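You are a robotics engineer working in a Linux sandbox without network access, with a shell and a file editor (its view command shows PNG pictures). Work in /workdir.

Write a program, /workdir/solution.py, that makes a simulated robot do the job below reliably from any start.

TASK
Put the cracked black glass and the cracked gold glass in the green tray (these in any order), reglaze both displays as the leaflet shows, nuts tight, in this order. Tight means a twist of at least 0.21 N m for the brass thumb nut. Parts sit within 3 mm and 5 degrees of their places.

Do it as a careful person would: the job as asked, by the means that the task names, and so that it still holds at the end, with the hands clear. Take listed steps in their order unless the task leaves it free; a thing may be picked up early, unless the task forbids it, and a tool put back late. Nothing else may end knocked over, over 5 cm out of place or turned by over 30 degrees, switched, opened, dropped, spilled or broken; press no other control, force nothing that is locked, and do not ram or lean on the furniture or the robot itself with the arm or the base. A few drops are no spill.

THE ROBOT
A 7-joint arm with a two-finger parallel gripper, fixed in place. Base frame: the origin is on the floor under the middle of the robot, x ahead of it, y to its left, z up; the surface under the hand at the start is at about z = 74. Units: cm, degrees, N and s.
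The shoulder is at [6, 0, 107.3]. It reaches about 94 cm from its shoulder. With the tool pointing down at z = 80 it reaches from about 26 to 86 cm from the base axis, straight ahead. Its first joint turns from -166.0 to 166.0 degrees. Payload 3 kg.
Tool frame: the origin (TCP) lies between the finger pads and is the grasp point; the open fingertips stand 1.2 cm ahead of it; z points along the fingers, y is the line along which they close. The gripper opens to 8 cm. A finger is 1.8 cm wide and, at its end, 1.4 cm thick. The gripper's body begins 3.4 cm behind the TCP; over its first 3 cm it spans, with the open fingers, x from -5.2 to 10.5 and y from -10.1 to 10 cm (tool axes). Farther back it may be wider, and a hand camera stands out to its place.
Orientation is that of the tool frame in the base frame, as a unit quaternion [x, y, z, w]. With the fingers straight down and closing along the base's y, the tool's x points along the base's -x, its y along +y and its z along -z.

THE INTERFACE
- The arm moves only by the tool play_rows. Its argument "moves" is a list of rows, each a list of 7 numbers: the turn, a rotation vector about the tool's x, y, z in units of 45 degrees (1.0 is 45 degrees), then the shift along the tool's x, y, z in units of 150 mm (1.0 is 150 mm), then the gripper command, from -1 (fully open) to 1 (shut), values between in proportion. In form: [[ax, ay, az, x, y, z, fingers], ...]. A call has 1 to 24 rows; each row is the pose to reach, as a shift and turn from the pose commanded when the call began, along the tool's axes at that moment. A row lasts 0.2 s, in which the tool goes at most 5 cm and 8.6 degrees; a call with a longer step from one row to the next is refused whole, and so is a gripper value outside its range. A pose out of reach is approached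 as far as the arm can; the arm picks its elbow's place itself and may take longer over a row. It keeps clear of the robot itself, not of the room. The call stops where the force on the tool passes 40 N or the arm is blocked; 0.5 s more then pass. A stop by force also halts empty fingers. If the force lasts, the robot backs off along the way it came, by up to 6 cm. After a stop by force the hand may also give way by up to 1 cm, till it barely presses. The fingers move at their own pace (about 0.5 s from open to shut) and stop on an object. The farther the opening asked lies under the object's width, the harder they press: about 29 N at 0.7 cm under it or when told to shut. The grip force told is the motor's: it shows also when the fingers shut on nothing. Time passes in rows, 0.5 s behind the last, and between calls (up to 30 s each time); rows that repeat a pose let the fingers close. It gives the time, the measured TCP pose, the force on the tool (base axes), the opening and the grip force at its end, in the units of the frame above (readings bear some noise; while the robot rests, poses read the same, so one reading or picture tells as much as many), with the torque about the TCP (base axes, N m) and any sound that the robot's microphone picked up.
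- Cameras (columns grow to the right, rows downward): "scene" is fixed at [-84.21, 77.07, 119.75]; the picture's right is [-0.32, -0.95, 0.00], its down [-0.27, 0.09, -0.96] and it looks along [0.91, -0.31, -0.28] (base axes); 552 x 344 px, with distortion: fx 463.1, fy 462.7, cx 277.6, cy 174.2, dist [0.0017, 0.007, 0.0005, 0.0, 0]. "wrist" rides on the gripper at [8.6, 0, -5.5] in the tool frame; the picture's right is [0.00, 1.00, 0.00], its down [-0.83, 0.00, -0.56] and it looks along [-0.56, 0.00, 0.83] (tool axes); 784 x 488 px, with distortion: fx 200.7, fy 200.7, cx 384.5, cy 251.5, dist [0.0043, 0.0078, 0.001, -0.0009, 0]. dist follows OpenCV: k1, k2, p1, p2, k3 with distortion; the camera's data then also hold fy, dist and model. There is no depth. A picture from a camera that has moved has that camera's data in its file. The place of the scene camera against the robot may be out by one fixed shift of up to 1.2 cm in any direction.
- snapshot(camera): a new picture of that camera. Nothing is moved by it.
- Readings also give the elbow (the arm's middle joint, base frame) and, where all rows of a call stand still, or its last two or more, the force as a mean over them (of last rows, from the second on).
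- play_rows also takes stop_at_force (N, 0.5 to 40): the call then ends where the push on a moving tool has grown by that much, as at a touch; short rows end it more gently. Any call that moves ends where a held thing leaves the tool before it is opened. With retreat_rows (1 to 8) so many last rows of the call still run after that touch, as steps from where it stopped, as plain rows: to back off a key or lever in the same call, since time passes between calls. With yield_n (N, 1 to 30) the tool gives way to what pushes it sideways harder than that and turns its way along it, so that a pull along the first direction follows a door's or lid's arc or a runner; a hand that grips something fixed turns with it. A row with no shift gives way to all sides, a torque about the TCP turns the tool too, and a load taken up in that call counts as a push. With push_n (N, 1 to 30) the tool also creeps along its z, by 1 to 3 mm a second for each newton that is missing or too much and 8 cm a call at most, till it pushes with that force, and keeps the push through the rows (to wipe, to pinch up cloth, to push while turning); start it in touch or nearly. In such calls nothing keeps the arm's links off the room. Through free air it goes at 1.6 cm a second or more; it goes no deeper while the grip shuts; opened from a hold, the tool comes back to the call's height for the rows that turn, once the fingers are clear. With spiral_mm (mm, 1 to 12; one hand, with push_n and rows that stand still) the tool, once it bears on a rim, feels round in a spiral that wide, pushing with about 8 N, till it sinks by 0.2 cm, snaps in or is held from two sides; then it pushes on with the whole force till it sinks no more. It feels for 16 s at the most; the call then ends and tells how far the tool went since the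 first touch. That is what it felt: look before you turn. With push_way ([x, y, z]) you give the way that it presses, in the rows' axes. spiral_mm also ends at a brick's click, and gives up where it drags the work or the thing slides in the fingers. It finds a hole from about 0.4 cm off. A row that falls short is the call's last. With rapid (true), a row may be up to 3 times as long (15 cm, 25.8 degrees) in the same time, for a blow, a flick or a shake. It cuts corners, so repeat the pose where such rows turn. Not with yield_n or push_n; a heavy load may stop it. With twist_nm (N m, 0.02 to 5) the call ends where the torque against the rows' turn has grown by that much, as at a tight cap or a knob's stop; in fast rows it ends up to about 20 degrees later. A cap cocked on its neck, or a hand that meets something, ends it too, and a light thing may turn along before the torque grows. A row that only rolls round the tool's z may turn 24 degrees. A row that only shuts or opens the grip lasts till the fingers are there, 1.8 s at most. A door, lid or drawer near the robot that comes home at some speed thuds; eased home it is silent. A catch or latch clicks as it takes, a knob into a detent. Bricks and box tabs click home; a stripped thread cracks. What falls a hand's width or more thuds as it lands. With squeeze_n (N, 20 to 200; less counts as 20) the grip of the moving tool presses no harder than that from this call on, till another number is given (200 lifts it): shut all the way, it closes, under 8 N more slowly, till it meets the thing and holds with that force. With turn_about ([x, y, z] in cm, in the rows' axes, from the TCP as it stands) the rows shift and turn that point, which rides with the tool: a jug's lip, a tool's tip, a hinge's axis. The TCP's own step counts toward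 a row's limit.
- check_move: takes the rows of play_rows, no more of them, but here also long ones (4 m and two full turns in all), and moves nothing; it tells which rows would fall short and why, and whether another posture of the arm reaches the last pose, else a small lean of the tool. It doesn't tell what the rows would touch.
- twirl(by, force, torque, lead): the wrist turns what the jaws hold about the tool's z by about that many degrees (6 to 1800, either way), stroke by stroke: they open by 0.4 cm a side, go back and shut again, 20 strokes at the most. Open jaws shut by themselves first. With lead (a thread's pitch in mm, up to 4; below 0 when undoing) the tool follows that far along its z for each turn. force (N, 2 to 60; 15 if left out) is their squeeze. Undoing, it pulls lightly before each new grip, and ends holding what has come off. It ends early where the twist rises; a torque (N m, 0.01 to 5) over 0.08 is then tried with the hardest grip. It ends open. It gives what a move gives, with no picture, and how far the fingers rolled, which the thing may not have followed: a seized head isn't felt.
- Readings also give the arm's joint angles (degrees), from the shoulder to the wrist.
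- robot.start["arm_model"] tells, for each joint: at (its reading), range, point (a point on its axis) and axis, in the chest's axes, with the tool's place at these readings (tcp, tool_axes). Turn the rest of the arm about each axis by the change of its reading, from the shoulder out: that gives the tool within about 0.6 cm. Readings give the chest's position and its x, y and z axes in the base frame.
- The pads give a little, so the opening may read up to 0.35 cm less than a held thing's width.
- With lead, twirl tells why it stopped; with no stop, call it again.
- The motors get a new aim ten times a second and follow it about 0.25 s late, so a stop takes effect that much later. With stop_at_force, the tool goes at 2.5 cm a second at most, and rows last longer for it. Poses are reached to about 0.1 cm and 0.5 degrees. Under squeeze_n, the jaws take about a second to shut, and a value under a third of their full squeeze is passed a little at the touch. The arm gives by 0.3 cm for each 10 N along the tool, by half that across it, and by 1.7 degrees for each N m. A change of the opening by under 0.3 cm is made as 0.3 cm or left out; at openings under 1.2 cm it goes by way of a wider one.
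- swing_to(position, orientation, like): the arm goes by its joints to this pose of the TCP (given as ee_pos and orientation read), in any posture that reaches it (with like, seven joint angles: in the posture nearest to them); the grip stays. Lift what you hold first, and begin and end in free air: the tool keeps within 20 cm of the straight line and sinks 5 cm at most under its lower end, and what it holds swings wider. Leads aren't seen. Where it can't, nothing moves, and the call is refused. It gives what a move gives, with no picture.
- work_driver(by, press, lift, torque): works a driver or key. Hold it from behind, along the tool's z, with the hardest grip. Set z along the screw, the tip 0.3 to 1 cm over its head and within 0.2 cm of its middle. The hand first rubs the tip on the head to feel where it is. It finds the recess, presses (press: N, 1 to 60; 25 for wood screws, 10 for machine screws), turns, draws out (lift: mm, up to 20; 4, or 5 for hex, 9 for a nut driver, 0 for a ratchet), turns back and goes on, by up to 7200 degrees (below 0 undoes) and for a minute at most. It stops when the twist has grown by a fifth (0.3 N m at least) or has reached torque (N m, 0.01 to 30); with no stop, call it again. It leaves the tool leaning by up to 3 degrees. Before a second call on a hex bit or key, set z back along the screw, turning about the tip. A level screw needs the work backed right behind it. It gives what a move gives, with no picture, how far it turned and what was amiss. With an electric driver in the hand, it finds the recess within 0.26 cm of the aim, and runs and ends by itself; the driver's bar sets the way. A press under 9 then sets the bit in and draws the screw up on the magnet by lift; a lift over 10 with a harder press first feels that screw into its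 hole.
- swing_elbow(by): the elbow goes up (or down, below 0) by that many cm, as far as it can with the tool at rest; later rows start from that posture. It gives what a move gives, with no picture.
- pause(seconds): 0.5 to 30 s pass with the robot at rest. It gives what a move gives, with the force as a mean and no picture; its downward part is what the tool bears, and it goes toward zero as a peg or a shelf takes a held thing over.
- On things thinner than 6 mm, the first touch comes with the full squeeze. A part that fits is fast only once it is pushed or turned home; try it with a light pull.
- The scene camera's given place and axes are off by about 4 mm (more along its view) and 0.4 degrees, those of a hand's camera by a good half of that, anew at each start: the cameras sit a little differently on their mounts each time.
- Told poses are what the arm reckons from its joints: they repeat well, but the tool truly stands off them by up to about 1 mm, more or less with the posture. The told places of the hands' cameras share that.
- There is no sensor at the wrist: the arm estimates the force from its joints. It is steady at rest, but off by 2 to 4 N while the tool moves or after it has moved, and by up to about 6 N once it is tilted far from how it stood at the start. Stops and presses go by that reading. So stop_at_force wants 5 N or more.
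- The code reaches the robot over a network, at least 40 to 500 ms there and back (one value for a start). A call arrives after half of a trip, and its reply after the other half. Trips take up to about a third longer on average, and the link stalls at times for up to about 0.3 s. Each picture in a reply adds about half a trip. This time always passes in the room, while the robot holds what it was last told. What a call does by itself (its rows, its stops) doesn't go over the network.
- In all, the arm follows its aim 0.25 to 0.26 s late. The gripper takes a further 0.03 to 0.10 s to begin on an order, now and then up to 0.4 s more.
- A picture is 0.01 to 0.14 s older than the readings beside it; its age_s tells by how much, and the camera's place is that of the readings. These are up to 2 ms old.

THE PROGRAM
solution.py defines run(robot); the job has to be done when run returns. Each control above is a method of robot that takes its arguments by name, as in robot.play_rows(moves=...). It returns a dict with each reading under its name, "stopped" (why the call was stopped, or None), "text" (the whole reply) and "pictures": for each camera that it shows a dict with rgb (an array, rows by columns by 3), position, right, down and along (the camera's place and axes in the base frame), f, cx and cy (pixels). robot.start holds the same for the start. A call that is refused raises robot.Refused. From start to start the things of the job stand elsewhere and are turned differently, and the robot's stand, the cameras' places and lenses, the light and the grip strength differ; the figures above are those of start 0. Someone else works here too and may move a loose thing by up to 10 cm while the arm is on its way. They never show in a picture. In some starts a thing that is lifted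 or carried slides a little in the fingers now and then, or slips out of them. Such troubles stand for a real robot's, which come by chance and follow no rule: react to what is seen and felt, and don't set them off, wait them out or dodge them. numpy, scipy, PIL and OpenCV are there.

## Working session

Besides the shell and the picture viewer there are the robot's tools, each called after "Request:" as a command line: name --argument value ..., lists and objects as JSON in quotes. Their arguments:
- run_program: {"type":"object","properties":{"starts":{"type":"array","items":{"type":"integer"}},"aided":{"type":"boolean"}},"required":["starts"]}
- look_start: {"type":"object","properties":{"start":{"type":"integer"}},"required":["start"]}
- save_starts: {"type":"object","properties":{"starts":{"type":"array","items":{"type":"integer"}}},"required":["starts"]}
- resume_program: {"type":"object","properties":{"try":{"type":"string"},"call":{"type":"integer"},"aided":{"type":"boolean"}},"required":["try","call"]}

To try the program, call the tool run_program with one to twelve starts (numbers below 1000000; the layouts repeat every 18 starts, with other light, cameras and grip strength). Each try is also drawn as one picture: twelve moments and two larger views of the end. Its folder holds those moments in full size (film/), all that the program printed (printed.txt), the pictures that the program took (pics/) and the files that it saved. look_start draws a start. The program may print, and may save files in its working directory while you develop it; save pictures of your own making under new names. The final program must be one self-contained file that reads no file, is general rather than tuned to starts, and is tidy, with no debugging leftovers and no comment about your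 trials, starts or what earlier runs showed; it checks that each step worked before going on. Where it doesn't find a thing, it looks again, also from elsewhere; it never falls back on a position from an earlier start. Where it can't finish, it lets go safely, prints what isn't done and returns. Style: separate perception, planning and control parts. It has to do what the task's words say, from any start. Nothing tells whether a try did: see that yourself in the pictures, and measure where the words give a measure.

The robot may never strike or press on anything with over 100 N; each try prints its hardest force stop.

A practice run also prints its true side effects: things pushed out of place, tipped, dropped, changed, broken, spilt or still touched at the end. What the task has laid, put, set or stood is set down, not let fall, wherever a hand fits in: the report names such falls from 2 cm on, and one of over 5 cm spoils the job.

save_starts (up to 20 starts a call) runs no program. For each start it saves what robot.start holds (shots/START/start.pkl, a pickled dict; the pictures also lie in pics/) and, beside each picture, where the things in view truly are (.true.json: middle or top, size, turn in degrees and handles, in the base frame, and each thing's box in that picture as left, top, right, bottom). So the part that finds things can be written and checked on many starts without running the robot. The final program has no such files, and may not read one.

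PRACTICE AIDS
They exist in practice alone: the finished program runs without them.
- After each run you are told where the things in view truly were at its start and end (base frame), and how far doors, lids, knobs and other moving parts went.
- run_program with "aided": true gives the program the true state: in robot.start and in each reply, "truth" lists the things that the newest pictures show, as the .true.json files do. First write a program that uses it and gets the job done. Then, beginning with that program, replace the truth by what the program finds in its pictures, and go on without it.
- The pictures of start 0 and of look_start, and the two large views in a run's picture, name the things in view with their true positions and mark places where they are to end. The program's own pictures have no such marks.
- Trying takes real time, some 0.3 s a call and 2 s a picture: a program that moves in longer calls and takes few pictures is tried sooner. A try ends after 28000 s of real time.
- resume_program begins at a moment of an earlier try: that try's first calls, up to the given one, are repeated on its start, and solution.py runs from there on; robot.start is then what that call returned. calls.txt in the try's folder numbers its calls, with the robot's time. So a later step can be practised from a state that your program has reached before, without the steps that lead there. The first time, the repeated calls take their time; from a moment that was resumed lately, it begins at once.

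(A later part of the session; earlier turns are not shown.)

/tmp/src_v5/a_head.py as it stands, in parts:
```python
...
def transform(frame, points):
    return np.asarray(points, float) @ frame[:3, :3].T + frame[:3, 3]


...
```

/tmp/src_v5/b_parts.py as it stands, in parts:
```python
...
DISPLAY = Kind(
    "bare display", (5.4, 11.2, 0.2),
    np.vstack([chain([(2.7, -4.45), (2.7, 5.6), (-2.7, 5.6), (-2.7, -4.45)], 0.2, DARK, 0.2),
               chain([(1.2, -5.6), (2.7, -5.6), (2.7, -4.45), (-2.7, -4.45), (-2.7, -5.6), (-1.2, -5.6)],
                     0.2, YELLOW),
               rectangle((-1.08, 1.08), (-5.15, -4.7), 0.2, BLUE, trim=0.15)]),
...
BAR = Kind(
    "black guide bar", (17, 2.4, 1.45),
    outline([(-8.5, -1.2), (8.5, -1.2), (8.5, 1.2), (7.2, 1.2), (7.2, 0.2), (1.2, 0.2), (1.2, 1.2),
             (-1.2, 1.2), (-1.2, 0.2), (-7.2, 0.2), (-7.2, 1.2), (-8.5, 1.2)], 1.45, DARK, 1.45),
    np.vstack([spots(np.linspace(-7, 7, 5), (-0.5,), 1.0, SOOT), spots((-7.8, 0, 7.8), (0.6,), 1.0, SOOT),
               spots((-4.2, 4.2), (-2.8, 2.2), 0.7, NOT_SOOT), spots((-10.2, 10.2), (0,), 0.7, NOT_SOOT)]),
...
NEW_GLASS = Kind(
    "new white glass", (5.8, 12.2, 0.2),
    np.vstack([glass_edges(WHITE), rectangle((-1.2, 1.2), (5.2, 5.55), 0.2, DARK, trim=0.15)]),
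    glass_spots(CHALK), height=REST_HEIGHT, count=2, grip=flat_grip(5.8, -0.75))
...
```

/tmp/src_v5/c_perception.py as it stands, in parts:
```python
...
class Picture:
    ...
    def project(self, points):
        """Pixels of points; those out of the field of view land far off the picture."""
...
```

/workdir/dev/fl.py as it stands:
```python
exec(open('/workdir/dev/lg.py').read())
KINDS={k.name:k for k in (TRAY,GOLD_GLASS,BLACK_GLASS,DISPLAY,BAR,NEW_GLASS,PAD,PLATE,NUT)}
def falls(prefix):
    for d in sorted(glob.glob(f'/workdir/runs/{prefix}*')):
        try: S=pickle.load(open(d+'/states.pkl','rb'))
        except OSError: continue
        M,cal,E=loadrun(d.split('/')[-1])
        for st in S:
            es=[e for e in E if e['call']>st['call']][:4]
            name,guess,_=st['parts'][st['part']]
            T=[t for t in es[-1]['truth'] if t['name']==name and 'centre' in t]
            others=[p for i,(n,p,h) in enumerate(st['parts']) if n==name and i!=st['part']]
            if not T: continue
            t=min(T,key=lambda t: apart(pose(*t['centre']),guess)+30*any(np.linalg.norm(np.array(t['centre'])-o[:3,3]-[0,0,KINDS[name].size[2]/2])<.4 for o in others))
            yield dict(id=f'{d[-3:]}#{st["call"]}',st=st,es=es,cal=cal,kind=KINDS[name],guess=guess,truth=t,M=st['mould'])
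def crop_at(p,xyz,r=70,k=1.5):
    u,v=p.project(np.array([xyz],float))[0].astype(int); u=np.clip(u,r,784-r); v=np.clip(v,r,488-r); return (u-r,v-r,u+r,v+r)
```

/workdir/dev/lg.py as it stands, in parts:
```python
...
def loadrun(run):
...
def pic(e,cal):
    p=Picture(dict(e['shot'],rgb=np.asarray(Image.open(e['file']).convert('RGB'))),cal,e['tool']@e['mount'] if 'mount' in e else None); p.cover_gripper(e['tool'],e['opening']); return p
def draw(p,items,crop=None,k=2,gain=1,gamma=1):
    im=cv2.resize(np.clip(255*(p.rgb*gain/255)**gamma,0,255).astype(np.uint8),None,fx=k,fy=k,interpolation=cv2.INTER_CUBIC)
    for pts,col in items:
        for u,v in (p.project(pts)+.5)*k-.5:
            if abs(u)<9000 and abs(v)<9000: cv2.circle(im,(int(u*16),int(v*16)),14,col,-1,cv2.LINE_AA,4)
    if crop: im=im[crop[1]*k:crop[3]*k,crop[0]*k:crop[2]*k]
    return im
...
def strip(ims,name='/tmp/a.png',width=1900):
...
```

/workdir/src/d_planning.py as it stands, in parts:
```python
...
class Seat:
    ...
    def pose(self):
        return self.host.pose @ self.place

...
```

```bash
cd /workdir; grep -c "LET FALL" runs/048_*/trace.txt | tr '\n' ' '; for s in 500 501 506; do echo == $s; awk '/black guide bar at/{p=1} /new white glass at/{p=0} p' runs/048_start$s/trace.txt | grep -v "measure_hold\|locate\|same\|refresh" | cut -c1-150; done
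```

```text
runs/048_start500/trace.txt:6 runs/048_start501/trace.txt:8 runs/048_start502/trace.txt:7 runs/048_start503/trace.txt:3 runs/048_start504/trace.txt:6 runs/048_start505/trace.txt:3 runs/048_start506/trace.txt:7 runs/048_start507/trace.txt:2 runs/048_start508/trace.txt:3 runs/048_start509/trace.txt:6 runs/048_start510/trace.txt:2 runs/048_start511/trace.txt:2 == 500
black guide bar at (-4.27 -15.89 -2.00 y-4.8 t0.0,0.0) t=359.1 #193
  grasp h180 [-0.   -0.    0.25] lean 0 open 3.8
  LET FALL #205 at (-2.50 -12.02 2.87 y-3.0 t-0.3,0.1)
  put_back holding=False
  LOOK_FOR black guide bar #205
   found (-3.72 -14.26 -2.09 y158.7 t0.6,-0.5) m0.97 up=True TRUTH (-3.72 -14.27 -1.36 y159.0 ) tilt 180
  grasp h0 [0.   0.   0.28] lean 0 open 3.8
  #241 check        (0.01 -6.37 -0.03 y0.3 t-1.5,-1.2) m0.73 moved 0.05/1.9 err[ 0.02 -0.06]
black guide bar at (-5.51 17.15 -2.00 y-138.9 t0.0,-0.0) t=462.9 #241
  grasp h0 [0.   0.   0.25] lean 0 open 3.8
  LET FALL #255 at (-0.03 6.31 3.19 y-179.8 t-0.1,0.0)
  put_back holding=False
  LOOK_FOR black guide bar #255
   found (-0.49 13.49 -2.08 y-9.8 t-1.3,0.3) m0.81 up=True TRUTH (-0.48 13.45 -1.36 y-10.0) tilt 180
  grasp h180 [-0.  -0.   0.3] lean 0 open 3.8
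  #291 check        (-0.02 6.35 -0.06 y-180.0 t0.2,0.5) m0.71 moved 0.07/0.4 err[-0.   -0.04]
== 501
black guide bar at (0.05 -15.36 -2.00 y-14.6 t0.0,-0.0) t=318.3 #195
  grasp h180 [-0.    0.    0.25] lean 0 open 3.8
  LET FALL #208 at (0.01 -6.38 3.08 y-0.0 t-0.2,-0.1)
  put_back holding=False
  LOOK_FOR black guide bar #208
   found (-0.37 -12.45 -2.04 y-178.0 t0.0,-0.0) m0.96 up=True TRUTH (-0.37 -12.48 -1.34 y-178.0 ) tilt 180
  grasp NONE
  put_back holding=False
  LOOK_FOR black guide bar #225
   found (-5.65 -16.16 -2.03 y-178.7 t0.0,0.0) m0.93 up=True TRUTH (-5.60 -16.16 -1.34 y-179.0 ) tilt 180
  grasp h-0 [-0.   -0.    0.25] lean 0 open 3.8
  #264 check        (-0.01 -6.38 -0.01 y0.3 t-0.3,0.2) m0.75 moved 0.03/0.7 err[-0.03  0.06]
black guide bar at (4.91 13.71 -2.00 y-177.4 t0.0,-0.0) t=461.3 #264
  grasp h0 [0.   0.   0.25] lean 0 open 3.8
  #275 STOP play<travel<go_to: in row 4: the held thing left the tool; the commanded pose is  F=[0.9, 0.9, 0.8] w=1.54
  LET FALL #277 at (3.94 12.32 2.75 y-177.6 t-0.0,0.0)
  put_back holding=False
  LOOK_FOR black guide bar #277
   found (4.96 10.73 -2.03 y179.0 t0.0,0.0) m0.89 up=True TRUTH (4.93 10.78 -1.34 y-1.0) tilt 0
  drag plan True cpu 72
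  SHOVE #293 (4.96 10.73 0.62 y90.0 t0.0,-0.0) by [0.07 4.  ]
  #295 STOP play<lower<_lower: in row 19: the force on the tool changed by as much as was ask F=[1.1, 1.6, 1.9] w=0.51
  LOOK_FOR black guide bar #297
   found (4.92 14.79 -2.01 y178.9 t-0.0,0.0) m0.94 up=True TRUTH (4.86 14.81 -1.34 y-1.0) tilt 0
  grasp h-0 [-0.   -0.    0.25] lean 0 open 3.8
  #332 check        (-0.08 6.36 0.02 y179.8 t0.0,0.4) m0.67 moved 0.03/0.5 err[0.04 0.02]
== 506
black guide bar at (-5.92 -15.57 -2.00 y-150.8 t0.0,-0.0) t=275.2 #176
  grasp h180 [-0.    0.    0.25] lean 0 open 3.8
  #201 check        (0.02 -6.39 -0.03 y-0.3 t-0.1,-0.3) m0.73 moved 0.03/0.7 err[0.05 0.04]
black guide bar at (-0.52 16.97 -2.00 y144.1 t0.0,-0.0) t=313.7 #201
  grasp h-0 [ 0.   -0.    0.25] lean 0 open 3.8
  LET FALL #212 at (-0.01 6.39 3.15 y179.7 t-0.4,0.2)
  put_back holding=False
  LOOK_FOR black guide bar #212
   found (0.43 14.18 -2.04 y-6.7 t-0.0,-0.0) m0.89 up=True TRUTH (0.39 14.12 -1.34 y-7.1) tilt 180
  grasp h180 [0.   0.   0.25] lean 0 open 3.8
  #251 check        (0.05 6.44 0.04 y-179.9 t-0.4,-0.1) m0.79 moved 0.05/0.5 err[0.04 0.01]
```

```bash
cd /workdir && for s in 503 504 507; do echo == $s; tac runs/048_start$s/trace.txt | awk '{print} /^[a-z].* at \(/{exit}' | tac | grep -v "locate\|same\|put_back holding=False" | cut -c1-160; done
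```

```text
== 503
new white glass at (18.34 -9.97 0.50 y0.0 t0.0,0.0) t=429.2 #255
  #258 refresh      (18.37 -10.06 0.49 y-0.0 t0.0,0.0) m0.98 moved 0.09/0.0 err[ 0.01 -0.11]
  grasp h90 [-0.    2.   -0.75] lean 0 open 7.2
  #261 refresh      (18.37 -10.06 0.49 y-0.0 t0.0,-0.0) m0.88 moved 0.01/0.0 err[ 0.01 -0.12]
  LET FALL #265 at (12.30 -5.73 5.03 y-0.0 t0.0,-0.0)
  LOOK_FOR new white glass #265
   found (13.64 -8.02 -0.87 y-2.5 t0.6,21.3) m0.79 up=True TRUTH (13.69 -7.93 -0.72 y178.0) tilt 161
  drag plan False cpu 44
  grasp NONE
  LOOK_FOR new white glass #279
   found (13.65 -8.02 -0.85 y-2.5 t0.7,21.6) m0.78 up=True TRUTH (13.69 -7.93 -0.72 y178.0) tilt 161
  drag plan False cpu 53
  grasp NONE
  LOOK_FOR new white glass #293
   found (13.67 -8.02 -0.83 y-2.4 t0.7,21.4) m0.78 up=True TRUTH (13.69 -7.93 -0.72 y178.0) tilt 161
  drag plan False cpu 61
  grasp NONE
  LOOK_FOR new white glass #307
   found (13.64 -8.03 -0.84 y-2.4 t0.6,21.5) m0.79 up=True TRUTH (13.69 -7.93 -0.72 y178.0) tilt 161
  drag plan False cpu 69
  grasp NONE
  LOOK_FOR new white glass #321
   found (13.65 -8.03 -0.84 y-2.4 t0.6,21.2) m0.81 up=True TRUTH (13.69 -7.93 -0.72 y178.0) tilt 161
  drag plan False cpu 78
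  grasp NONE
  LOOK_FOR new white glass #335
   found (13.64 -8.02 -0.85 y-2.5 t0.6,21.4) m0.78 up=True TRUTH (13.69 -7.93 -0.72 y178.0) tilt 161
  drag plan False cpu 86
  grasp NONE
  LOOK_FOR new white glass #349
   found (13.64 -8.03 -0.87 y-2.4 t0.9,22.1) m0.79 up=True TRUTH (13.69 -7.93 -0.72 y178.0) tilt 161
  drag plan False cpu 94
  grasp NONE
  LOOK_FOR new white glass #363
   found (13.65 -8.03 -0.82 y-2.4 t0.4,21.7) m0.79 up=True TRUTH (13.69 -7.93 -0.72 y178.0) tilt 161
  drag plan False cpu 103
  grasp NONE
  LOOK_FOR new white glass #377
   found (13.64 -8.05 -0.84 y-2.5 t0.6,21.7) m0.78 up=True TRUTH (13.69 -7.93 -0.72 y178.0) tilt 161
  drag plan False cpu 110
  grasp NONE
  FAILED too many finds
real 810s cpu 110s pictures 153
== 504
new white glass at (26.44 -9.34 0.50 y-7.5 t0.0,-0.0) t=623.8 #352
  #355 refresh      (26.54 -9.45 0.48 y-7.6 t0.0,-0.0) m0.94 moved 0.15/0.2 err[ 0.02 -0.15]
  grasp h90 [ 0.    2.   -0.75] lean 0 open 7.2
  #361 refresh      (26.54 -9.46 0.44 y-7.6 t-0.0,-0.0) m0.92 moved 0.06/0.0 err[ 0.02 -0.16]
  LET FALL #365 at (18.82 -7.12 5.05 y-5.4 t-0.0,-0.0)
  LOOK_FOR new white glass #365
   found (22.00 -8.71 -0.99 y-7.6 t1.1,-20.2) m0.77 up=True TRUTH (21.82 -8.73 -0.83 y-7.9) tilt 17
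  drag plan True cpu 65
  #382 refresh      (21.97 -8.78 -0.90 y-7.3 t0.5,-17.1) m0.59 moved 0.12/3.2 err[ 0.07 -0.14]
  SHOVE #382 (21.93 -8.71 0.40 y0.1 t-0.0,-0.0) by [0.86 5.95]
  #384 STOP play<lower<_lower: in row 21: the force on the tool changed by as much as was ask F=[-0.6, 0.7, 3.1] w=2.18
  LOOK_FOR new white glass #386
   found (24.76 -1.74 -0.91 y0.5 t0.1,-17.7) m0.72 up=True TRUTH (24.56 -1.73 -0.83 y0.1) tilt 17
  drag plan True cpu 71
  #398 refresh      (24.75 -1.78 -0.89 y0.6 t0.2,-17.8) m0.85 moved 0.05/0.2 err[ 0.09 -0.17]
  SHOVE #398 (24.69 -1.74 0.48 y60.1 t0.0,-0.0) by [-2.72  1.13]
  #400 STOP play<lower<_lower: in row 15: the force on the tool changed by as much as was ask F=[2.1, 1.3, 2.0] w=2.18
  #401 STOP play<rub<shove: in row 9: the force on the tool passed its limit at 40 N (the  F=[-0.5, 1.1, 3.4] w=2.18
  LOOK_FOR new white glass #402
   found (24.14 -2.60 -0.90 y1.9 t-0.0,-17.0) m0.76 up=True TRUTH (24.00 -2.58 -0.83 y2.1) tilt 17
  drag plan True cpu 78
  #414 refresh      (24.14 -2.63 -0.88 y1.9 t0.0,-16.7) m0.64 moved 0.04/0.3 err[ 0.06 -0.14]
  SHOVE #414 (24.08 -2.60 0.50 y-14.9 t0.0,-0.0) by [-2.13  2.06]
  #416 STOP play<lower<_lower: in row 19: the force on the tool changed by as much as was ask F=[-0.2, -0.5, 1.1] w=2.18
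  LOOK_FOR new white glass #418
   found (23.57 -1.96 -1.03 y-14.6 t0.8,-21.4) m0.77 up=True TRUTH (23.36 -1.94 -0.83 y-14.9) tilt 17
  drag plan True cpu 83
  #430 refresh      (23.50 -2.02 -0.91 y-14.5 t0.2,-17.0) m0.53 moved 0.15/4.4 err[ 0.04 -0.15]
  SHOVE #430 (23.50 -1.95 0.36 y-14.9 t0.0,-0.0) by [-0.79 -0.52]
  #432 STOP play<lower<_lower: in row 20: the force on the tool changed by as much as was ask F=[0.4, -0.2, 1.4] w=2.18
  #433 STOP play<rub<shove: in row 14: the force on the tool passed its limit at 40 N (the F=[-0.5, 0.5, 4.0] w=2.18
  LOOK_FOR new white glass #434
   found (25.24 -1.79 -0.91 y-14.9 t0.2,-18.0) m0.75 up=True TRUTH (25.06 -1.80 -0.83 y-14.9) tilt 17
  drag plan True cpu 93
  #458 refresh      (25.19 -1.81 -0.88 y-14.9 t0.1,-16.8) m0.62 moved 0.06/1.2 err[ 0.09 -0.1 ]
  SHOVE #458 (25.18 -1.78 0.48 y-29.9 t-0.0,-0.0) by [-0.44  0.85]
  #460 STOP play<lower<_lower: in row 18: the force on the tool changed by as much as was ask F=[-0.5, -0.3, 1.7] w=2.18
  LOOK_FOR new white glass #462
   found (26.61 -1.50 -0.97 y-29.8 t0.4,-21.1) m0.73 up=True TRUTH (26.47 -1.51 -0.83 y-29.9) tilt 17
  drag plan True cpu 99
  #474 refresh      (26.53 -1.52 -0.90 y-29.6 t0.3,-17.1) m0.55 moved 0.11/4.0 err[ 0.04 -0.05]
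  SHOVE #474 (26.55 -1.47 0.41 y-29.9 t-0.0,-0.0) by [-1.92  0.22]
  #476 STOP play<lower<_lower: in row 16: the force on the tool changed by as much as was ask F=[0.4, 0.4, 1.5] w=2.18
  LOOK_FOR new white glass #478
   found (26.46 -1.67 -0.74 y-29.6 t-1.1,-12.8) m0.71 up=True TRUTH (26.47 -1.65 -0.83 y-29.9) tilt 17
  #491 refresh      (26.56 -1.74 -0.92 y-29.7 t0.2,-16.9) m0.72 moved 0.22/4.3 err[-0.   -0.12]
  grasp h90 [ 0.1   1.99 -0.33] lean 0 open 7.2
  #493 STOP play<settle<pick: in row 2: the force on the tool passed its limit at 49 N (the  F=[-1.2, 1.0, 5.6] w=7.22
  #494 refresh      (26.37 -1.68 -0.41 y-30.3 t-2.2,-17.0) m0.37 moved 0.55/2.5 err[-0.19 -0.44]
  LOOK_FOR new white glass #495
   found (26.36 -1.28 -0.97 y-29.1 t0.8,-21.0) m0.71 up=True TRUTH (26.19 -1.23 -0.83 y-28.9) tilt 17
  drag plan True cpu 110
  #512 refresh      (26.29 -1.29 -0.92 y-28.9 t0.2,-17.2) m0.50 moved 0.09/3.8 err[ 0.02 -0.11]
  SHOVE #512 (26.30 -1.25 0.42 y-29.9 t-0.0,-0.0) by [-1.92  0.2 ]
  #514 STOP play<lower<_lower: in row 21: the force on the tool changed by as much as was ask F=[1.5, -0.9, 1.4] w=2.2
  LOOK_FOR new white glass #516
   found (26.14 -1.88 -1.01 y-29.6 t0.9,-21.3) m0.72 up=True TRUTH (25.98 -1.86 -0.83 y-29.9) tilt 17
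  drag plan True cpu 116
  #528 refresh      (26.25 -1.92 -0.90 y-29.5 t0.0,-19.5) m0.66 moved 0.16/2.0 err[ 0.15 -0.23]
  SHOVE #528 (26.08 -1.84 0.38 y120.1 t0.0,-0.0) by [0.31 1.96]
  #530 STOP play<lower<_lower: in row 17: the force on the tool changed by as much as was ask F=[-0.6, -0.2, 2.8] w=2.2
  FAILED too many finds
real 1174s cpu 116s pictures 182
== 507
new white glass at (30.43 -6.73 0.50 y4.8 t0.0,0.0) t=520.8 #351
  #354 refresh      (30.51 -6.79 0.50 y4.8 t0.1,-0.0) m0.96 moved 0.11/0.1 err[0.04 0.01]
  grasp h90 [ 0.    2.   -0.75] lean 0 open 7.2
  #360 refresh      (30.52 -6.81 0.51 y4.8 t0.1,-0.0) m0.85 moved 0.02/0.1 err[ 0.03 -0.01]
  LET FALL #364 at (1.24 -1.00 4.96 y0.4 t0.3,-0.0)
  LOOK_FOR new white glass #364
  FAILED the new white glass was not found
real 907s cpu 88s pictures 145
```

```bash
cd /workdir && for s in 508 510 511; do echo == $s; tac runs/048_start$s/trace.txt | awk '{print} /^[a-z].* at \(/{exit}' | tac | grep -v "locate\|same\|put_back holding=False" | cut -c1-160; done
```

```text
== 508
black guide bar at (-2.96 13.80 -2.00 y7.3 t0.0,0.0) t=420.9 #256
  #260 refresh      (-2.89 13.74 -2.03 y7.4 t0.0,0.0) m0.87 moved 0.10/0.1 err[0.01 0.  ]
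  grasp h-0 [-0.    0.    0.25] lean 0 open 3.8
  #266 refresh      (-2.88 13.74 -2.03 y7.4 t0.0,0.0) m0.84 moved 0.03/0.0 err[0.02 0.  ]
  LET FALL #270 at (-2.57 12.83 2.78 y28.2 t0.0,-0.2)
  LOOK_FOR black guide bar #270
   found (-2.34 14.10 -0.86 y-0.8 t90.2,-0.3) m0.78 up=True TRUTH (-2.33 13.30 -0.81 y178.9 ) tilt 90
  drag plan True cpu 52
  #286 refresh      (-2.37 14.11 -0.84 y-1.0 t91.2,0.1) m0.94 moved 0.03/1.0 err[0.55 0.6 ]
  SHOVE #286 (-2.36 13.38 1.53 y119.9 t-0.0,-0.0) by [-0.07 -4.  ]
  #288 STOP play<lower<_lower: in row 19: the force on the tool changed by as much as was ask F=[-0.4, -0.5, 0.8] w=0.53
  LOOK_FOR black guide bar #290
   found (-2.39 9.12 -0.99 y179.9 t78.7,0.3) m0.70 up=True TRUTH (-2.41 9.69 -0.81 y179.9 ) tilt 90
  drag plan True cpu 66
  #302 refresh      (-2.46 8.99 -0.85 y-179.9 t89.6,-0.0) m0.76 moved 0.20/10.9 err[-0.54 -0.47]
  SHOVE #302 (-2.40 9.83 1.55 y119.9 t-0.0,-0.0) by [ 0.92 -0.38]
  #304 STOP play<lower<_lower: in row 20: the force on the tool changed by as much as was ask F=[0.2, -0.1, 1.7] w=0.53
  LOOK_FOR black guide bar #306
   found (-1.83 9.05 -0.82 y-179.8 t84.6,-0.3) m0.68 up=True TRUTH (-1.84 9.69 -0.81 y179.9 ) tilt 90
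  drag plan True cpu 83
  #318 refresh      (-1.82 8.99 -0.83 y-179.9 t90.2,-0.0) m0.71 moved 0.06/5.6 err[-0.48 -0.51]
  SHOVE #318 (-1.83 9.77 1.65 y119.9 t-0.0,-0.0) by [-0.92 -0.38]
  #320 STOP play<lower<_lower: in row 20: the force on the tool changed by as much as was ask F=[0.1, -0.1, 1.3] w=0.53
  LOOK_FOR black guide bar #322
   found (-2.53 10.50 -0.79 y-0.1 t95.4,0.3) m0.70 up=True TRUTH (-2.55 9.69 -0.81 y179.9 ) tilt 90
  drag plan False cpu 105
  grasp NONE
  LOOK_FOR black guide bar #338
   found (-2.47 10.51 -0.80 y0.5 t97.4,-0.8) m0.70 up=True TRUTH (-2.55 9.69 -0.81 y179.9 ) tilt 90
  drag plan False cpu 126
  grasp NONE
  LOOK_FOR black guide bar #358
   found (-2.46 10.52 -0.85 y0.1 t94.3,-0.1) m0.66 up=True TRUTH (-2.55 9.69 -0.81 y179.9 ) tilt 90
  drag plan False cpu 151
  grasp NONE
  LOOK_FOR black guide bar #384
   found (-2.53 9.21 -1.41 y-179.7 t76.6,-0.3) m0.66 up=True TRUTH (-2.55 9.69 -0.81 y179.9 ) tilt 90
  drag plan False cpu 165
  grasp NONE
  LOOK_FOR black guide bar #398
   found (-2.56 9.08 -0.97 y-179.3 t78.7,-0.7) m0.65 up=True TRUTH (-2.55 9.69 -0.81 y179.9 ) tilt 90
  drag plan False cpu 178
  grasp NONE
  LOOK_FOR black guide bar #412
   found (-2.56 9.06 -0.81 y-179.8 t79.0,-0.0) m0.65 up=True TRUTH (-2.55 9.69 -0.81 y179.9 ) tilt 90
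  drag plan False cpu 192
  grasp NONE
  FAILED too many finds
real 1029s cpu 192s pictures 167
== 510
bare display at (-25.74 -10.78 0.50 y-4.5 t0.0,0.0) t=309.0 #168
  #172 refresh      (-25.72 -10.79 0.45 y-4.7 t-0.0,-0.0) m0.80 moved 0.05/0.1 err[0.01 0.01]
  grasp h90 [ 0.    2.   -0.75] lean 0 open 6.8
  #178 refresh      (-25.73 -10.81 0.46 y-4.7 t-0.0,-0.0) m0.81 moved 0.04/0.0 err[-0.    0.01]
  LET FALL #182 at (-18.48 -7.16 4.97 y-3.4 t-0.1,0.1)
  LOOK_FOR bare display #182
  FAILED the bare display was not found
real 520s cpu 64s pictures 96
== 511
bare display at (-28.39 -7.67 0.50 y1.4 t0.0,0.0) t=224.9 #135
  #138 refresh      (-28.41 -7.61 0.42 y1.3 t-0.1,-0.0) m0.85 moved 0.10/0.1 err[-0.04 -0.02]
  grasp h90 [-0.    2.   -0.75] lean 0 open 6.8
  #144 refresh      (-28.44 -7.60 0.45 y1.2 t-0.1,0.0) m0.83 moved 0.06/0.1 err[-0.05  0.01]
  LET FALL #148 at (-6.71 -0.79 5.11 y0.1 t0.0,-0.0)
  LOOK_FOR bare display #148
   found (-14.20 -2.06 -1.96 y-0.5 t-1.1,0.4) m0.64 up=True TRUTH (-14.26 -1.91 -1.90 y0.0) tilt 0
  drag plan False cpu 61
  grasp NONE
  LOOK_FOR bare display #210
   found (-14.22 -2.05 -2.00 y-0.5 t-1.1,-0.0) m0.66 up=True TRUTH (-14.26 -1.91 -1.90 y0.0) tilt 0
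  drag plan False cpu 70
  grasp NONE
  LOOK_FOR bare display #224
   found (-14.23 -2.04 -2.00 y-0.3 t-1.2,0.3) m0.66 up=True TRUTH (-14.26 -1.91 -1.90 y0.0) tilt 0
  drag plan False cpu 80
  grasp NONE
  LOOK_FOR bare display #238
   found (-14.22 -2.04 -2.03 y-0.4 t-1.0,0.1) m0.68 up=True TRUTH (-14.26 -1.91 -1.90 y0.0) tilt 0
  drag plan False cpu 89
  grasp NONE
  LOOK_FOR bare display #252
   found (-14.18 -2.04 -1.94 y-0.8 t-1.2,-0.6) m0.61 up=True TRUTH (-14.26 -1.91 -1.90 y0.0) tilt 0
  drag plan False cpu 126
  grasp NONE
  LOOK_FOR bare display #308
   found (-14.20 -2.05 -2.05 y-0.4 t-0.5,0.4) m0.65 up=True TRUTH (-14.26 -1.91 -1.90 y0.0) tilt 0
  drag plan False cpu 160
  grasp NONE
  LOOK_FOR bare display #358
   found (-14.19 -2.06 -2.03 y-0.3 t-0.8,1.0) m0.65 up=True TRUTH (-14.26 -1.91 -1.90 y0.0) tilt 0
  drag plan False cpu 193
  grasp NONE
  LOOK_FOR bare display #420
   found (-14.20 -2.03 -1.99 y-0.4 t-0.9,1.0) m0.65 up=True TRUTH (-14.26 -1.91 -1.90 y0.0) tilt 0
  drag plan False cpu 201
  grasp NONE
  LOOK_FOR bare display #434
   found (-14.20 -2.05 -1.98 y-0.5 t-1.2,0.4) m0.62 up=True TRUTH (-14.26 -1.91 -1.90 y0.0) tilt 0
  drag plan False cpu 236
  grasp NONE
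  FAILED too many finds
real 1140s cpu 237s pictures 233
```

```bash
cd /workdir && cat dev/lg.py; cat dev/ob.py | head -40; ls runs/048_start500/pics | sed -n '1,3p;60,75p'
```

```text
import pickle,glob,json,sys,time
from PIL import Image
exec(''.join(open(f).read() for f in sorted(glob.glob('/workdir/src/[a-f]_*.py'))))
np.set_printoptions(precision=2,suppress=True,linewidth=170)
def loadrun(run):
    d=glob.glob(f'/workdir/runs/{run}*')[0]
    L=pickle.load(open(d+'/log.pkl','rb')); cal=Calibration(); M=None
    fs=sorted((f for f in glob.glob(d+'/pics/*_wrist.png')),key=lambda f:int(f.split('/')[-1].split('_')[0]))
    E=[e for e in L if isinstance(e,dict)]; fs=fs[-len(E):]
    for e in L:
        if not isinstance(e,dict): M,cal.values=e[0],e[1].copy()
    for e,f in zip(E,fs): e['file']=f
    return M,cal,E
def pic(e,cal):
    p=Picture(dict(e['shot'],rgb=np.asarray(Image.open(e['file']).convert('RGB'))),cal,e['tool']@e['mount'] if 'mount' in e else None); p.cover_gripper(e['tool'],e['opening']); return p
def draw(p,items,crop=None,k=2,gain=1,gamma=1):
    im=cv2.resize(np.clip(255*(p.rgb*gain/255)**gamma,0,255).astype(np.uint8),None,fx=k,fy=k,interpolation=cv2.INTER_CUBIC)
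    for pts,col in items:
        for u,v in (p.project(pts)+.5)*k-.5:
            if abs(u)<9000 and abs(v)<9000: cv2.circle(im,(int(u*16),int(v*16)),14,col,-1,cv2.LINE_AA,4)
    if crop: im=im[crop[1]*k:crop[3]*k,crop[0]*k:crop[2]*k]
    return im
def save(ims,name='/tmp/a.png',cols=2):
    h=max(i.shape[0] for i in ims);w=max(i.shape[1] for i in ims);rows=-(-len(ims)//cols);O=np.zeros((h*rows,w*min(cols,len(ims)),3),np.uint8)
    for n,i in enumerate(ims): O[(n//cols)*h:(n//cols)*h+i.shape[0],(n%cols)*w:(n%cols)*w+i.shape[1]]=i
    Image.fromarray(O).save(name)
def true(e,name,near=None):
    L=[pose(*t['centre'][:2],t['foot_top_z'][0],t['yaw']+180*('guide bar' in name)) for t in e['truth'] if t['name']==name]
    return L if near is None else min(L,key=lambda P:apart(P,near))
def overlay(p,kind,P,crop=None,k=2,gamma=.75):
    m=find_edges(p,kind.edges,P,1.5); pts=transform(P,m[0]); e=np.full(len(pts),9.); e[m[3]]=misfit(p,P,m)
    if crop is None:
        px=p.project(transform(P,kind.edges[:,:3])); a=np.clip(px.min(0)-15,0,[784,488]).astype(int); b=np.clip(px.max(0)+15,0,[784,488]).astype(int); crop=(*a,*b)
    return draw(p,[(pts[abs(e)<.45],(0,255,0)),(pts[(abs(e)>=.45)&(abs(e)<.9)],(0,160,255)),(pts[abs(e)>=.9],(255,0,0))],crop,k,1,gamma)
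def strip(ims,name='/tmp/a.png',width=1900):
    rows=[[]]
    for i in ims:
        if sum(j.shape[1] for j in rows[-1])+i.shape[1]>width and rows[-1]: rows.append([])
        rows[-1].append(i)
    O=np.zeros((sum(max(i.shape[0] for i in r) for r in rows),max(sum(i.shape[1] for i in r) for r in rows),3),np.uint8); y=0
    for r in rows:
        x=0
        for i in r: O[y:y+i.shape[0],x:x+i.shape[1]]=i; x+=i.shape[1]
        y+=max(i.shape[0] for i in r)
    Image.fromarray(O).save(name)
# offline bench from a run: stock, with the first n transfers done
exec(open('/workdir/dev/fl.py').read())
class _A: kinematics=Kinematics({'chest position':[0.03,0,107.3],'arm_model':dict(point=[[5.97,0,0]])})
def offline(run,n):
    M,cal,E=loadrun(run); b=Bench(_A()); b.fixture.pose=M; b.survey=lambda v:[pic(e,cal) for e in E[10:16] if abs(e['tool'][2,3]-M[2,3]-24)<1][:3]; b.take_stock()
    job=Job.__new__(Job); job.bench=b; job.bars=[]; job.nuts=[]; b.locate=lambda h:None; out=[]
    class H:
        def transfer(s,part,seat):
            out.append((part,seat))
            if len(out)>n: raise Unfinished
            part.pose,part.host=seat.pose,seat.host; return part
    job.handler=H()
    try:
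        for f in (job.scrap_glasses,job.lay_displays,job.set_bars,job.lay_glasses,job.lay_pads,job.set_plate,job.start_nuts): f()
    except Unfinished: pass
    return (b,*out[-1])
def rel(b,P):
    R=np.linalg.solve(b.mould,P); r=step_between(levelled(R),R); return f'({R[0,3]:.2f} {R[1,3]:.2f} {R[2,3]:.2f} y{yaw_of(R):.1f} t{r[3]:.1f},{r[4]:.1f})'
def plot(b,extra=(),name='/tmp/a.png',k=10,win=((-50,45),(-26,30))):
    xs,ys=np.arange(*win[0],1/k),np.arange(*win[1],1/k)[::-1]; R=b.relief(); H=np.zeros((len(ys),len(xs)))
    for i,y in enumerate(ys): H[i]=8-R.clearances(transform(b.surface,np.c_[xs,np.full(len(xs),y),np.full(len(xs),8)]))
    im=cv2.applyColorMap(np.clip(H*36,0,255).astype(np.uint8),cv2.COLORMAP_TURBO)[...,::-1].copy()
    for pts,col in extra:
        for x,y,_ in transform(np.linalg.inv(b.mould),pts): cv2.circle(im,(int((x-win[0][0])*k),int((win[1][1]-y)*k)),1,col,-1)
    if name: Image.fromarray(im).save(name)
    return im
000_scene.json
000_scene.png
000_wrist.json
091_wrist.png
092_wrist.json
092_wrist.png
094_wrist.json
094_wrist.png
100_wrist.json
100_wrist.png
103_wrist.json
103_wrist.png
106_wrist.json
106_wrist.png
113_wrist.json
113_wrist.png
119_wrist.json
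119_wrist.png
120_wrist.json
```

```bash
cd /workdir && for f in runs/02[79]_*/trace.txt runs/031_*/trace.txt runs/047_*/trace.txt runs/048_*/trace.txt; do awk -v f=$(dirname $f | sed 's/runs.//') '/^[a-z].* at \(/{cur=$0} /left the tool/{print f, substr(cur,1,50), "|", $1, $3, $5,$6; p=1} p&&/found \(/{print "       ", $0; p=0}' $f; done | cut -c1-170
```

```text
027_start5 new white glass at (29.16 -8.87 0.44 y-15.5 t-0.0, | #242 lift<pick<transfer: row 3:
           found (34.35 -10.97 -1.85 y-6.9 t-0.0,3.1)
027_start6 black guide bar at (4.48 15.88 -1.99 y19.4 t-0.0,0 | #163 travel<carry<place: row 5:
           found (3.74 17.20 -2.03 y22.0 t0.0,0.0)
027_start6 black guide bar at (4.48 15.88 -1.99 y19.4 t-0.0,0 | #179 travel<carry<place: row 9:
           found (3.14 15.36 -2.04 y0.1 t0.0,-0.0)
027_start8 bare display at (-19.21 -9.22 0.42 y5.5 t-0.0,0.0) | #95 travel<carry<place: row 13:
           found (-1.98 -2.14 0.77 y-2.6 t-3.0,0.0)
029_start108 black guide bar at (0.76 -16.29 -2.05 y169.9 t0.0, | #143 travel<go_to<carry: row 2:
           found (0.81 -16.31 -2.05 y169.8 t-0.0,0.0)
029_start111 new white glass at (21.31 -7.55 0.48 y4.6 t-0.0,0. | #191 travel<go_to<carry: row 9:
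           found (14.21 -3.10 -1.02 y0.1 t-0.1,21.3)
029_start122 black guide bar at (-5.47 17.16 -2.06 y-138.9 t0.0 | #165 travel<go_to<carry: row 4:
           found (-5.63 17.02 -2.06 y-134.4 t-0.0,-0.0)
029_start122 brass thumb nut at (32.82 -14.79 -2.04 y0.0 t0.0,0 | #485 spy<lift<withdraw: row 11:
029_start124 black guide bar at (3.68 -13.24 -2.00 y5.2 t-0.0,0 | #142 travel<go_to<carry: row 4:
           found (3.81 -12.71 -1.25 y14.8 t2.2,-0.4)
031_start304 new white glass at (20.07 -12.76 0.55 y13.9 t0.0,0 | #218 travel<go_to<carry: row 8:
           found (14.86 -7.54 -1.06 y-17.9 t0.4,-20.9)
031_start308 brass thumb nut at (22.15 -0.48 -2.06 y24.1 t-0.0, | #359 travel<go_to<carry: row 10:
           found (21.85 -3.82 -2.53 y2.2 t-0.8,2.0)
031_start309 bare display at (-20.93 -13.54 0.48 y4.4 t-0.0,0.0 | #104 travel<go_to<carry: row 11:
031_start311 new white glass at (20.24 -6.39 0.46 y-15.5 t-0.0, | #329 travel<go_to<carry: row 5:
           found (20.44 -6.49 0.47 y-14.5 t0.0,0.0)
031_start311 new white glass at (20.24 -6.39 0.46 y-15.5 t-0.0, | #350 travel<go_to<carry: row 5:
           found (20.87 -6.58 0.47 y-14.5 t0.0,0.0)
031_start311 clear press plate at (32.62 14.34 -2.06 y96.9 t-0. | #589 travel<go_to<carry: row 4:
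           found (32.46 14.51 -2.01 y97.3 t-0.0,0.0)
047_start405 cracked black glass at (-28.17 -11.55 0.70 y13.7 t | #64 travel<go_to<carry: row 8:
           found (-26.07 -2.72 -0.50 y-0.5 t-15.1,0.0) m0.79 up=True TRUTH (-26.11 -2.76 -0.35 y-0.9) tilt 15
047_start406 bare display at (-21.92 -14.13 0.50 y-2.6 t0.0,0.0 | #91 travel<go_to<carry: row 5:
           found (-21.77 -14.11 0.43 y-3.1 t-0.0,0.0) m0.94 up=True TRUTH (-21.81 -14.10 0.59 y-3.1) tilt 0
047_start406 bare display at (-31.11 -13.69 0.50 y-2.7 t0.0,0.0 | #141 lift<pick<transfer: row 3:
           found (-32.32 -13.52 0.47 y4.6 t-0.4,0.6) m0.96 up=True TRUTH (-32.27 -13.52 0.59 y4.9) tilt 0
047_start407 cracked black glass at (-25.92 -1.25 0.70 y-175.7  | #69 travel<go_to<carry: row 4:
           found (-25.88 -1.36 0.73 y4.5 t0.0,0.0) m0.94 up=True TRUTH (-25.90 -1.34 0.73 y5.0) tilt 0
047_start411 black guide bar at (4.87 13.65 -2.00 y-177.4 t0.0, | #158 travel<go_to<carry: row 10:
           found (-0.05 6.46 -0.08 y-180.0 t0.1,-0.0) m0.75 up=True TRUTH (-0.11 6.47 0.64 y0.1) tilt 0
048_start501 black guide bar at (4.91 13.71 -2.00 y-177.4 t0.0, | #275 play<travel<go_to: row 4:
           found (4.96 10.73 -2.03 y179.0 t0.0,0.0) m0.89 up=True TRUTH (4.93 10.78 -1.34 y-1.0) tilt 0
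048_start506 brass thumb nut at (30.34 0.82 -2.00 y5.9 t0.0,0.0 | #559 play<travel<go_to: row 5:
           found (30.74 -3.67 -2.11 y26.7 t-1.8,1.2) m0.88 up=False TRUTH (30.71 -3.66 -1.34 y103.9) tilt 180
048_start508 bare display at (-29.61 -10.34 0.50 y-1.1 t0.0,0.0 | #197 play<travel<go_to: row 5:
           found (-29.24 -10.05 0.49 y1.7 t-0.0,0.0) m0.91 up=True TRUTH (-29.16 -10.07 0.59 y1.9) tilt 0
```

```bash
cd /workdir && cat > /tmp/a.py <<'EOF'
exec(open('/workdir/dev/lg.py').read())
ims=[]
def show(run,name,calls,k=3):
    M,cal,E=loadrun(run)
    for e in E:
        if e['call'] in calls:
            for n,g,P,m in e['fits'][:1]:
                p=pic(e,cal); kind={k.name:k for k in (BAR,NEW_GLASS,DISPLAY)}[n]
                px=p.project(transform(P,kind.corners)); a=np.clip(px.min(0)-10,0,[784,488]).astype(int); b=np.clip(px.max(0)+10,0,[784,488]).astype(int)
                ims.append(draw(p,[],(*a,*b),k,1,.5)); print(run,e['call'],n)
M,cal,E=loadrun('048_start500'); print([(e['call'],e['label'][:20],[f[0][:8] for f in e['fits']]) for e in E if 190<e['call']<245])
M,cal,E=loadrun('048_start503'); print([(e['call'],e['label'][:20],[f[0][:8] for f in e['fits']]) for e in E if 255<e['call']<280])
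EOF
python3 /tmp/a.py
```

```text
[(193, 'check<transfer<trans', ['bare dis']), (196, 'approach<pick<transf', ['black gu']), (201, 'pick<transfer<transf', ['black gu']), (207, 'look<view<views_of', []), (209, 'look<view<views_of', []), (211, 'look<view<views_of', []), (213, 'look<view<views_of', []), (215, 'look<view<views_of', []), (217, 'look<view<views_of', []), (219, 'look<view<views_of', ['bonding ']), (222, 'approach<pick<transf', ['black gu']), (225, 'pick<transfer<transf', ['black gu']), (230, 'measure_hold<carry<p', ['black gu']), (231, 'look<carry<place', []), (233, 'measure_hold<hover<p', ['black gu']), (238, 'measure_hold<place<t', ['black gu']), (241, 'check<transfer<trans', ['black gu'])]
[(258, 'approach<pick<transf', ['new whit']), (261, 'pick<transfer<transf', ['new whit']), (267, 'look<view<views_of', []), (269, 'look<view<views_of', []), (271, 'look<view<views_of', []), (273, 'look<view<views_of', []), (275, 'look<view<views_of', []), (277, 'look<view<views_of', []), (279, 'look<view<views_of', ['bonding '])]
```

```bash
cd /workdir && cat > /tmp/a.py <<'EOF'
exec(open('/workdir/dev/lg.py').read())
ims=[]
def show(run,kind,call,k=3,P=None,gamma=.45):
    M,cal,E=loadrun(run); e=[e for e in E if e['call']==call][0]; p=pic(e,cal)
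    P=e['fits'][0][2] if P is None else M@P
    px=p.project(transform(P,kind.corners)); a=np.clip(px.min(0)-10,0,[784,488]).astype(int); b=np.clip(px.max(0)+10,0,[784,488]).astype(int)
    ims.append(draw(p,[],(*a,*b),k,1,gamma))
show('048_start500',BAR,196);show('048_start500',BAR,222);show('048_start500',BAR,201);show('048_start500',BAR,225)
show('048_start503',NEW_GLASS,258,gamma=1.5);show('048_start503',NEW_GLASS,273,P=pose(13.65,-8,-.8),gamma=1.5);show('048_start503',NEW_GLASS,271,P=pose(13.65,-8,-.8),gamma=1.5)
strip(ims,width=1700)
EOF
python3 /tmp/a.py
```

```text
(no output)
```

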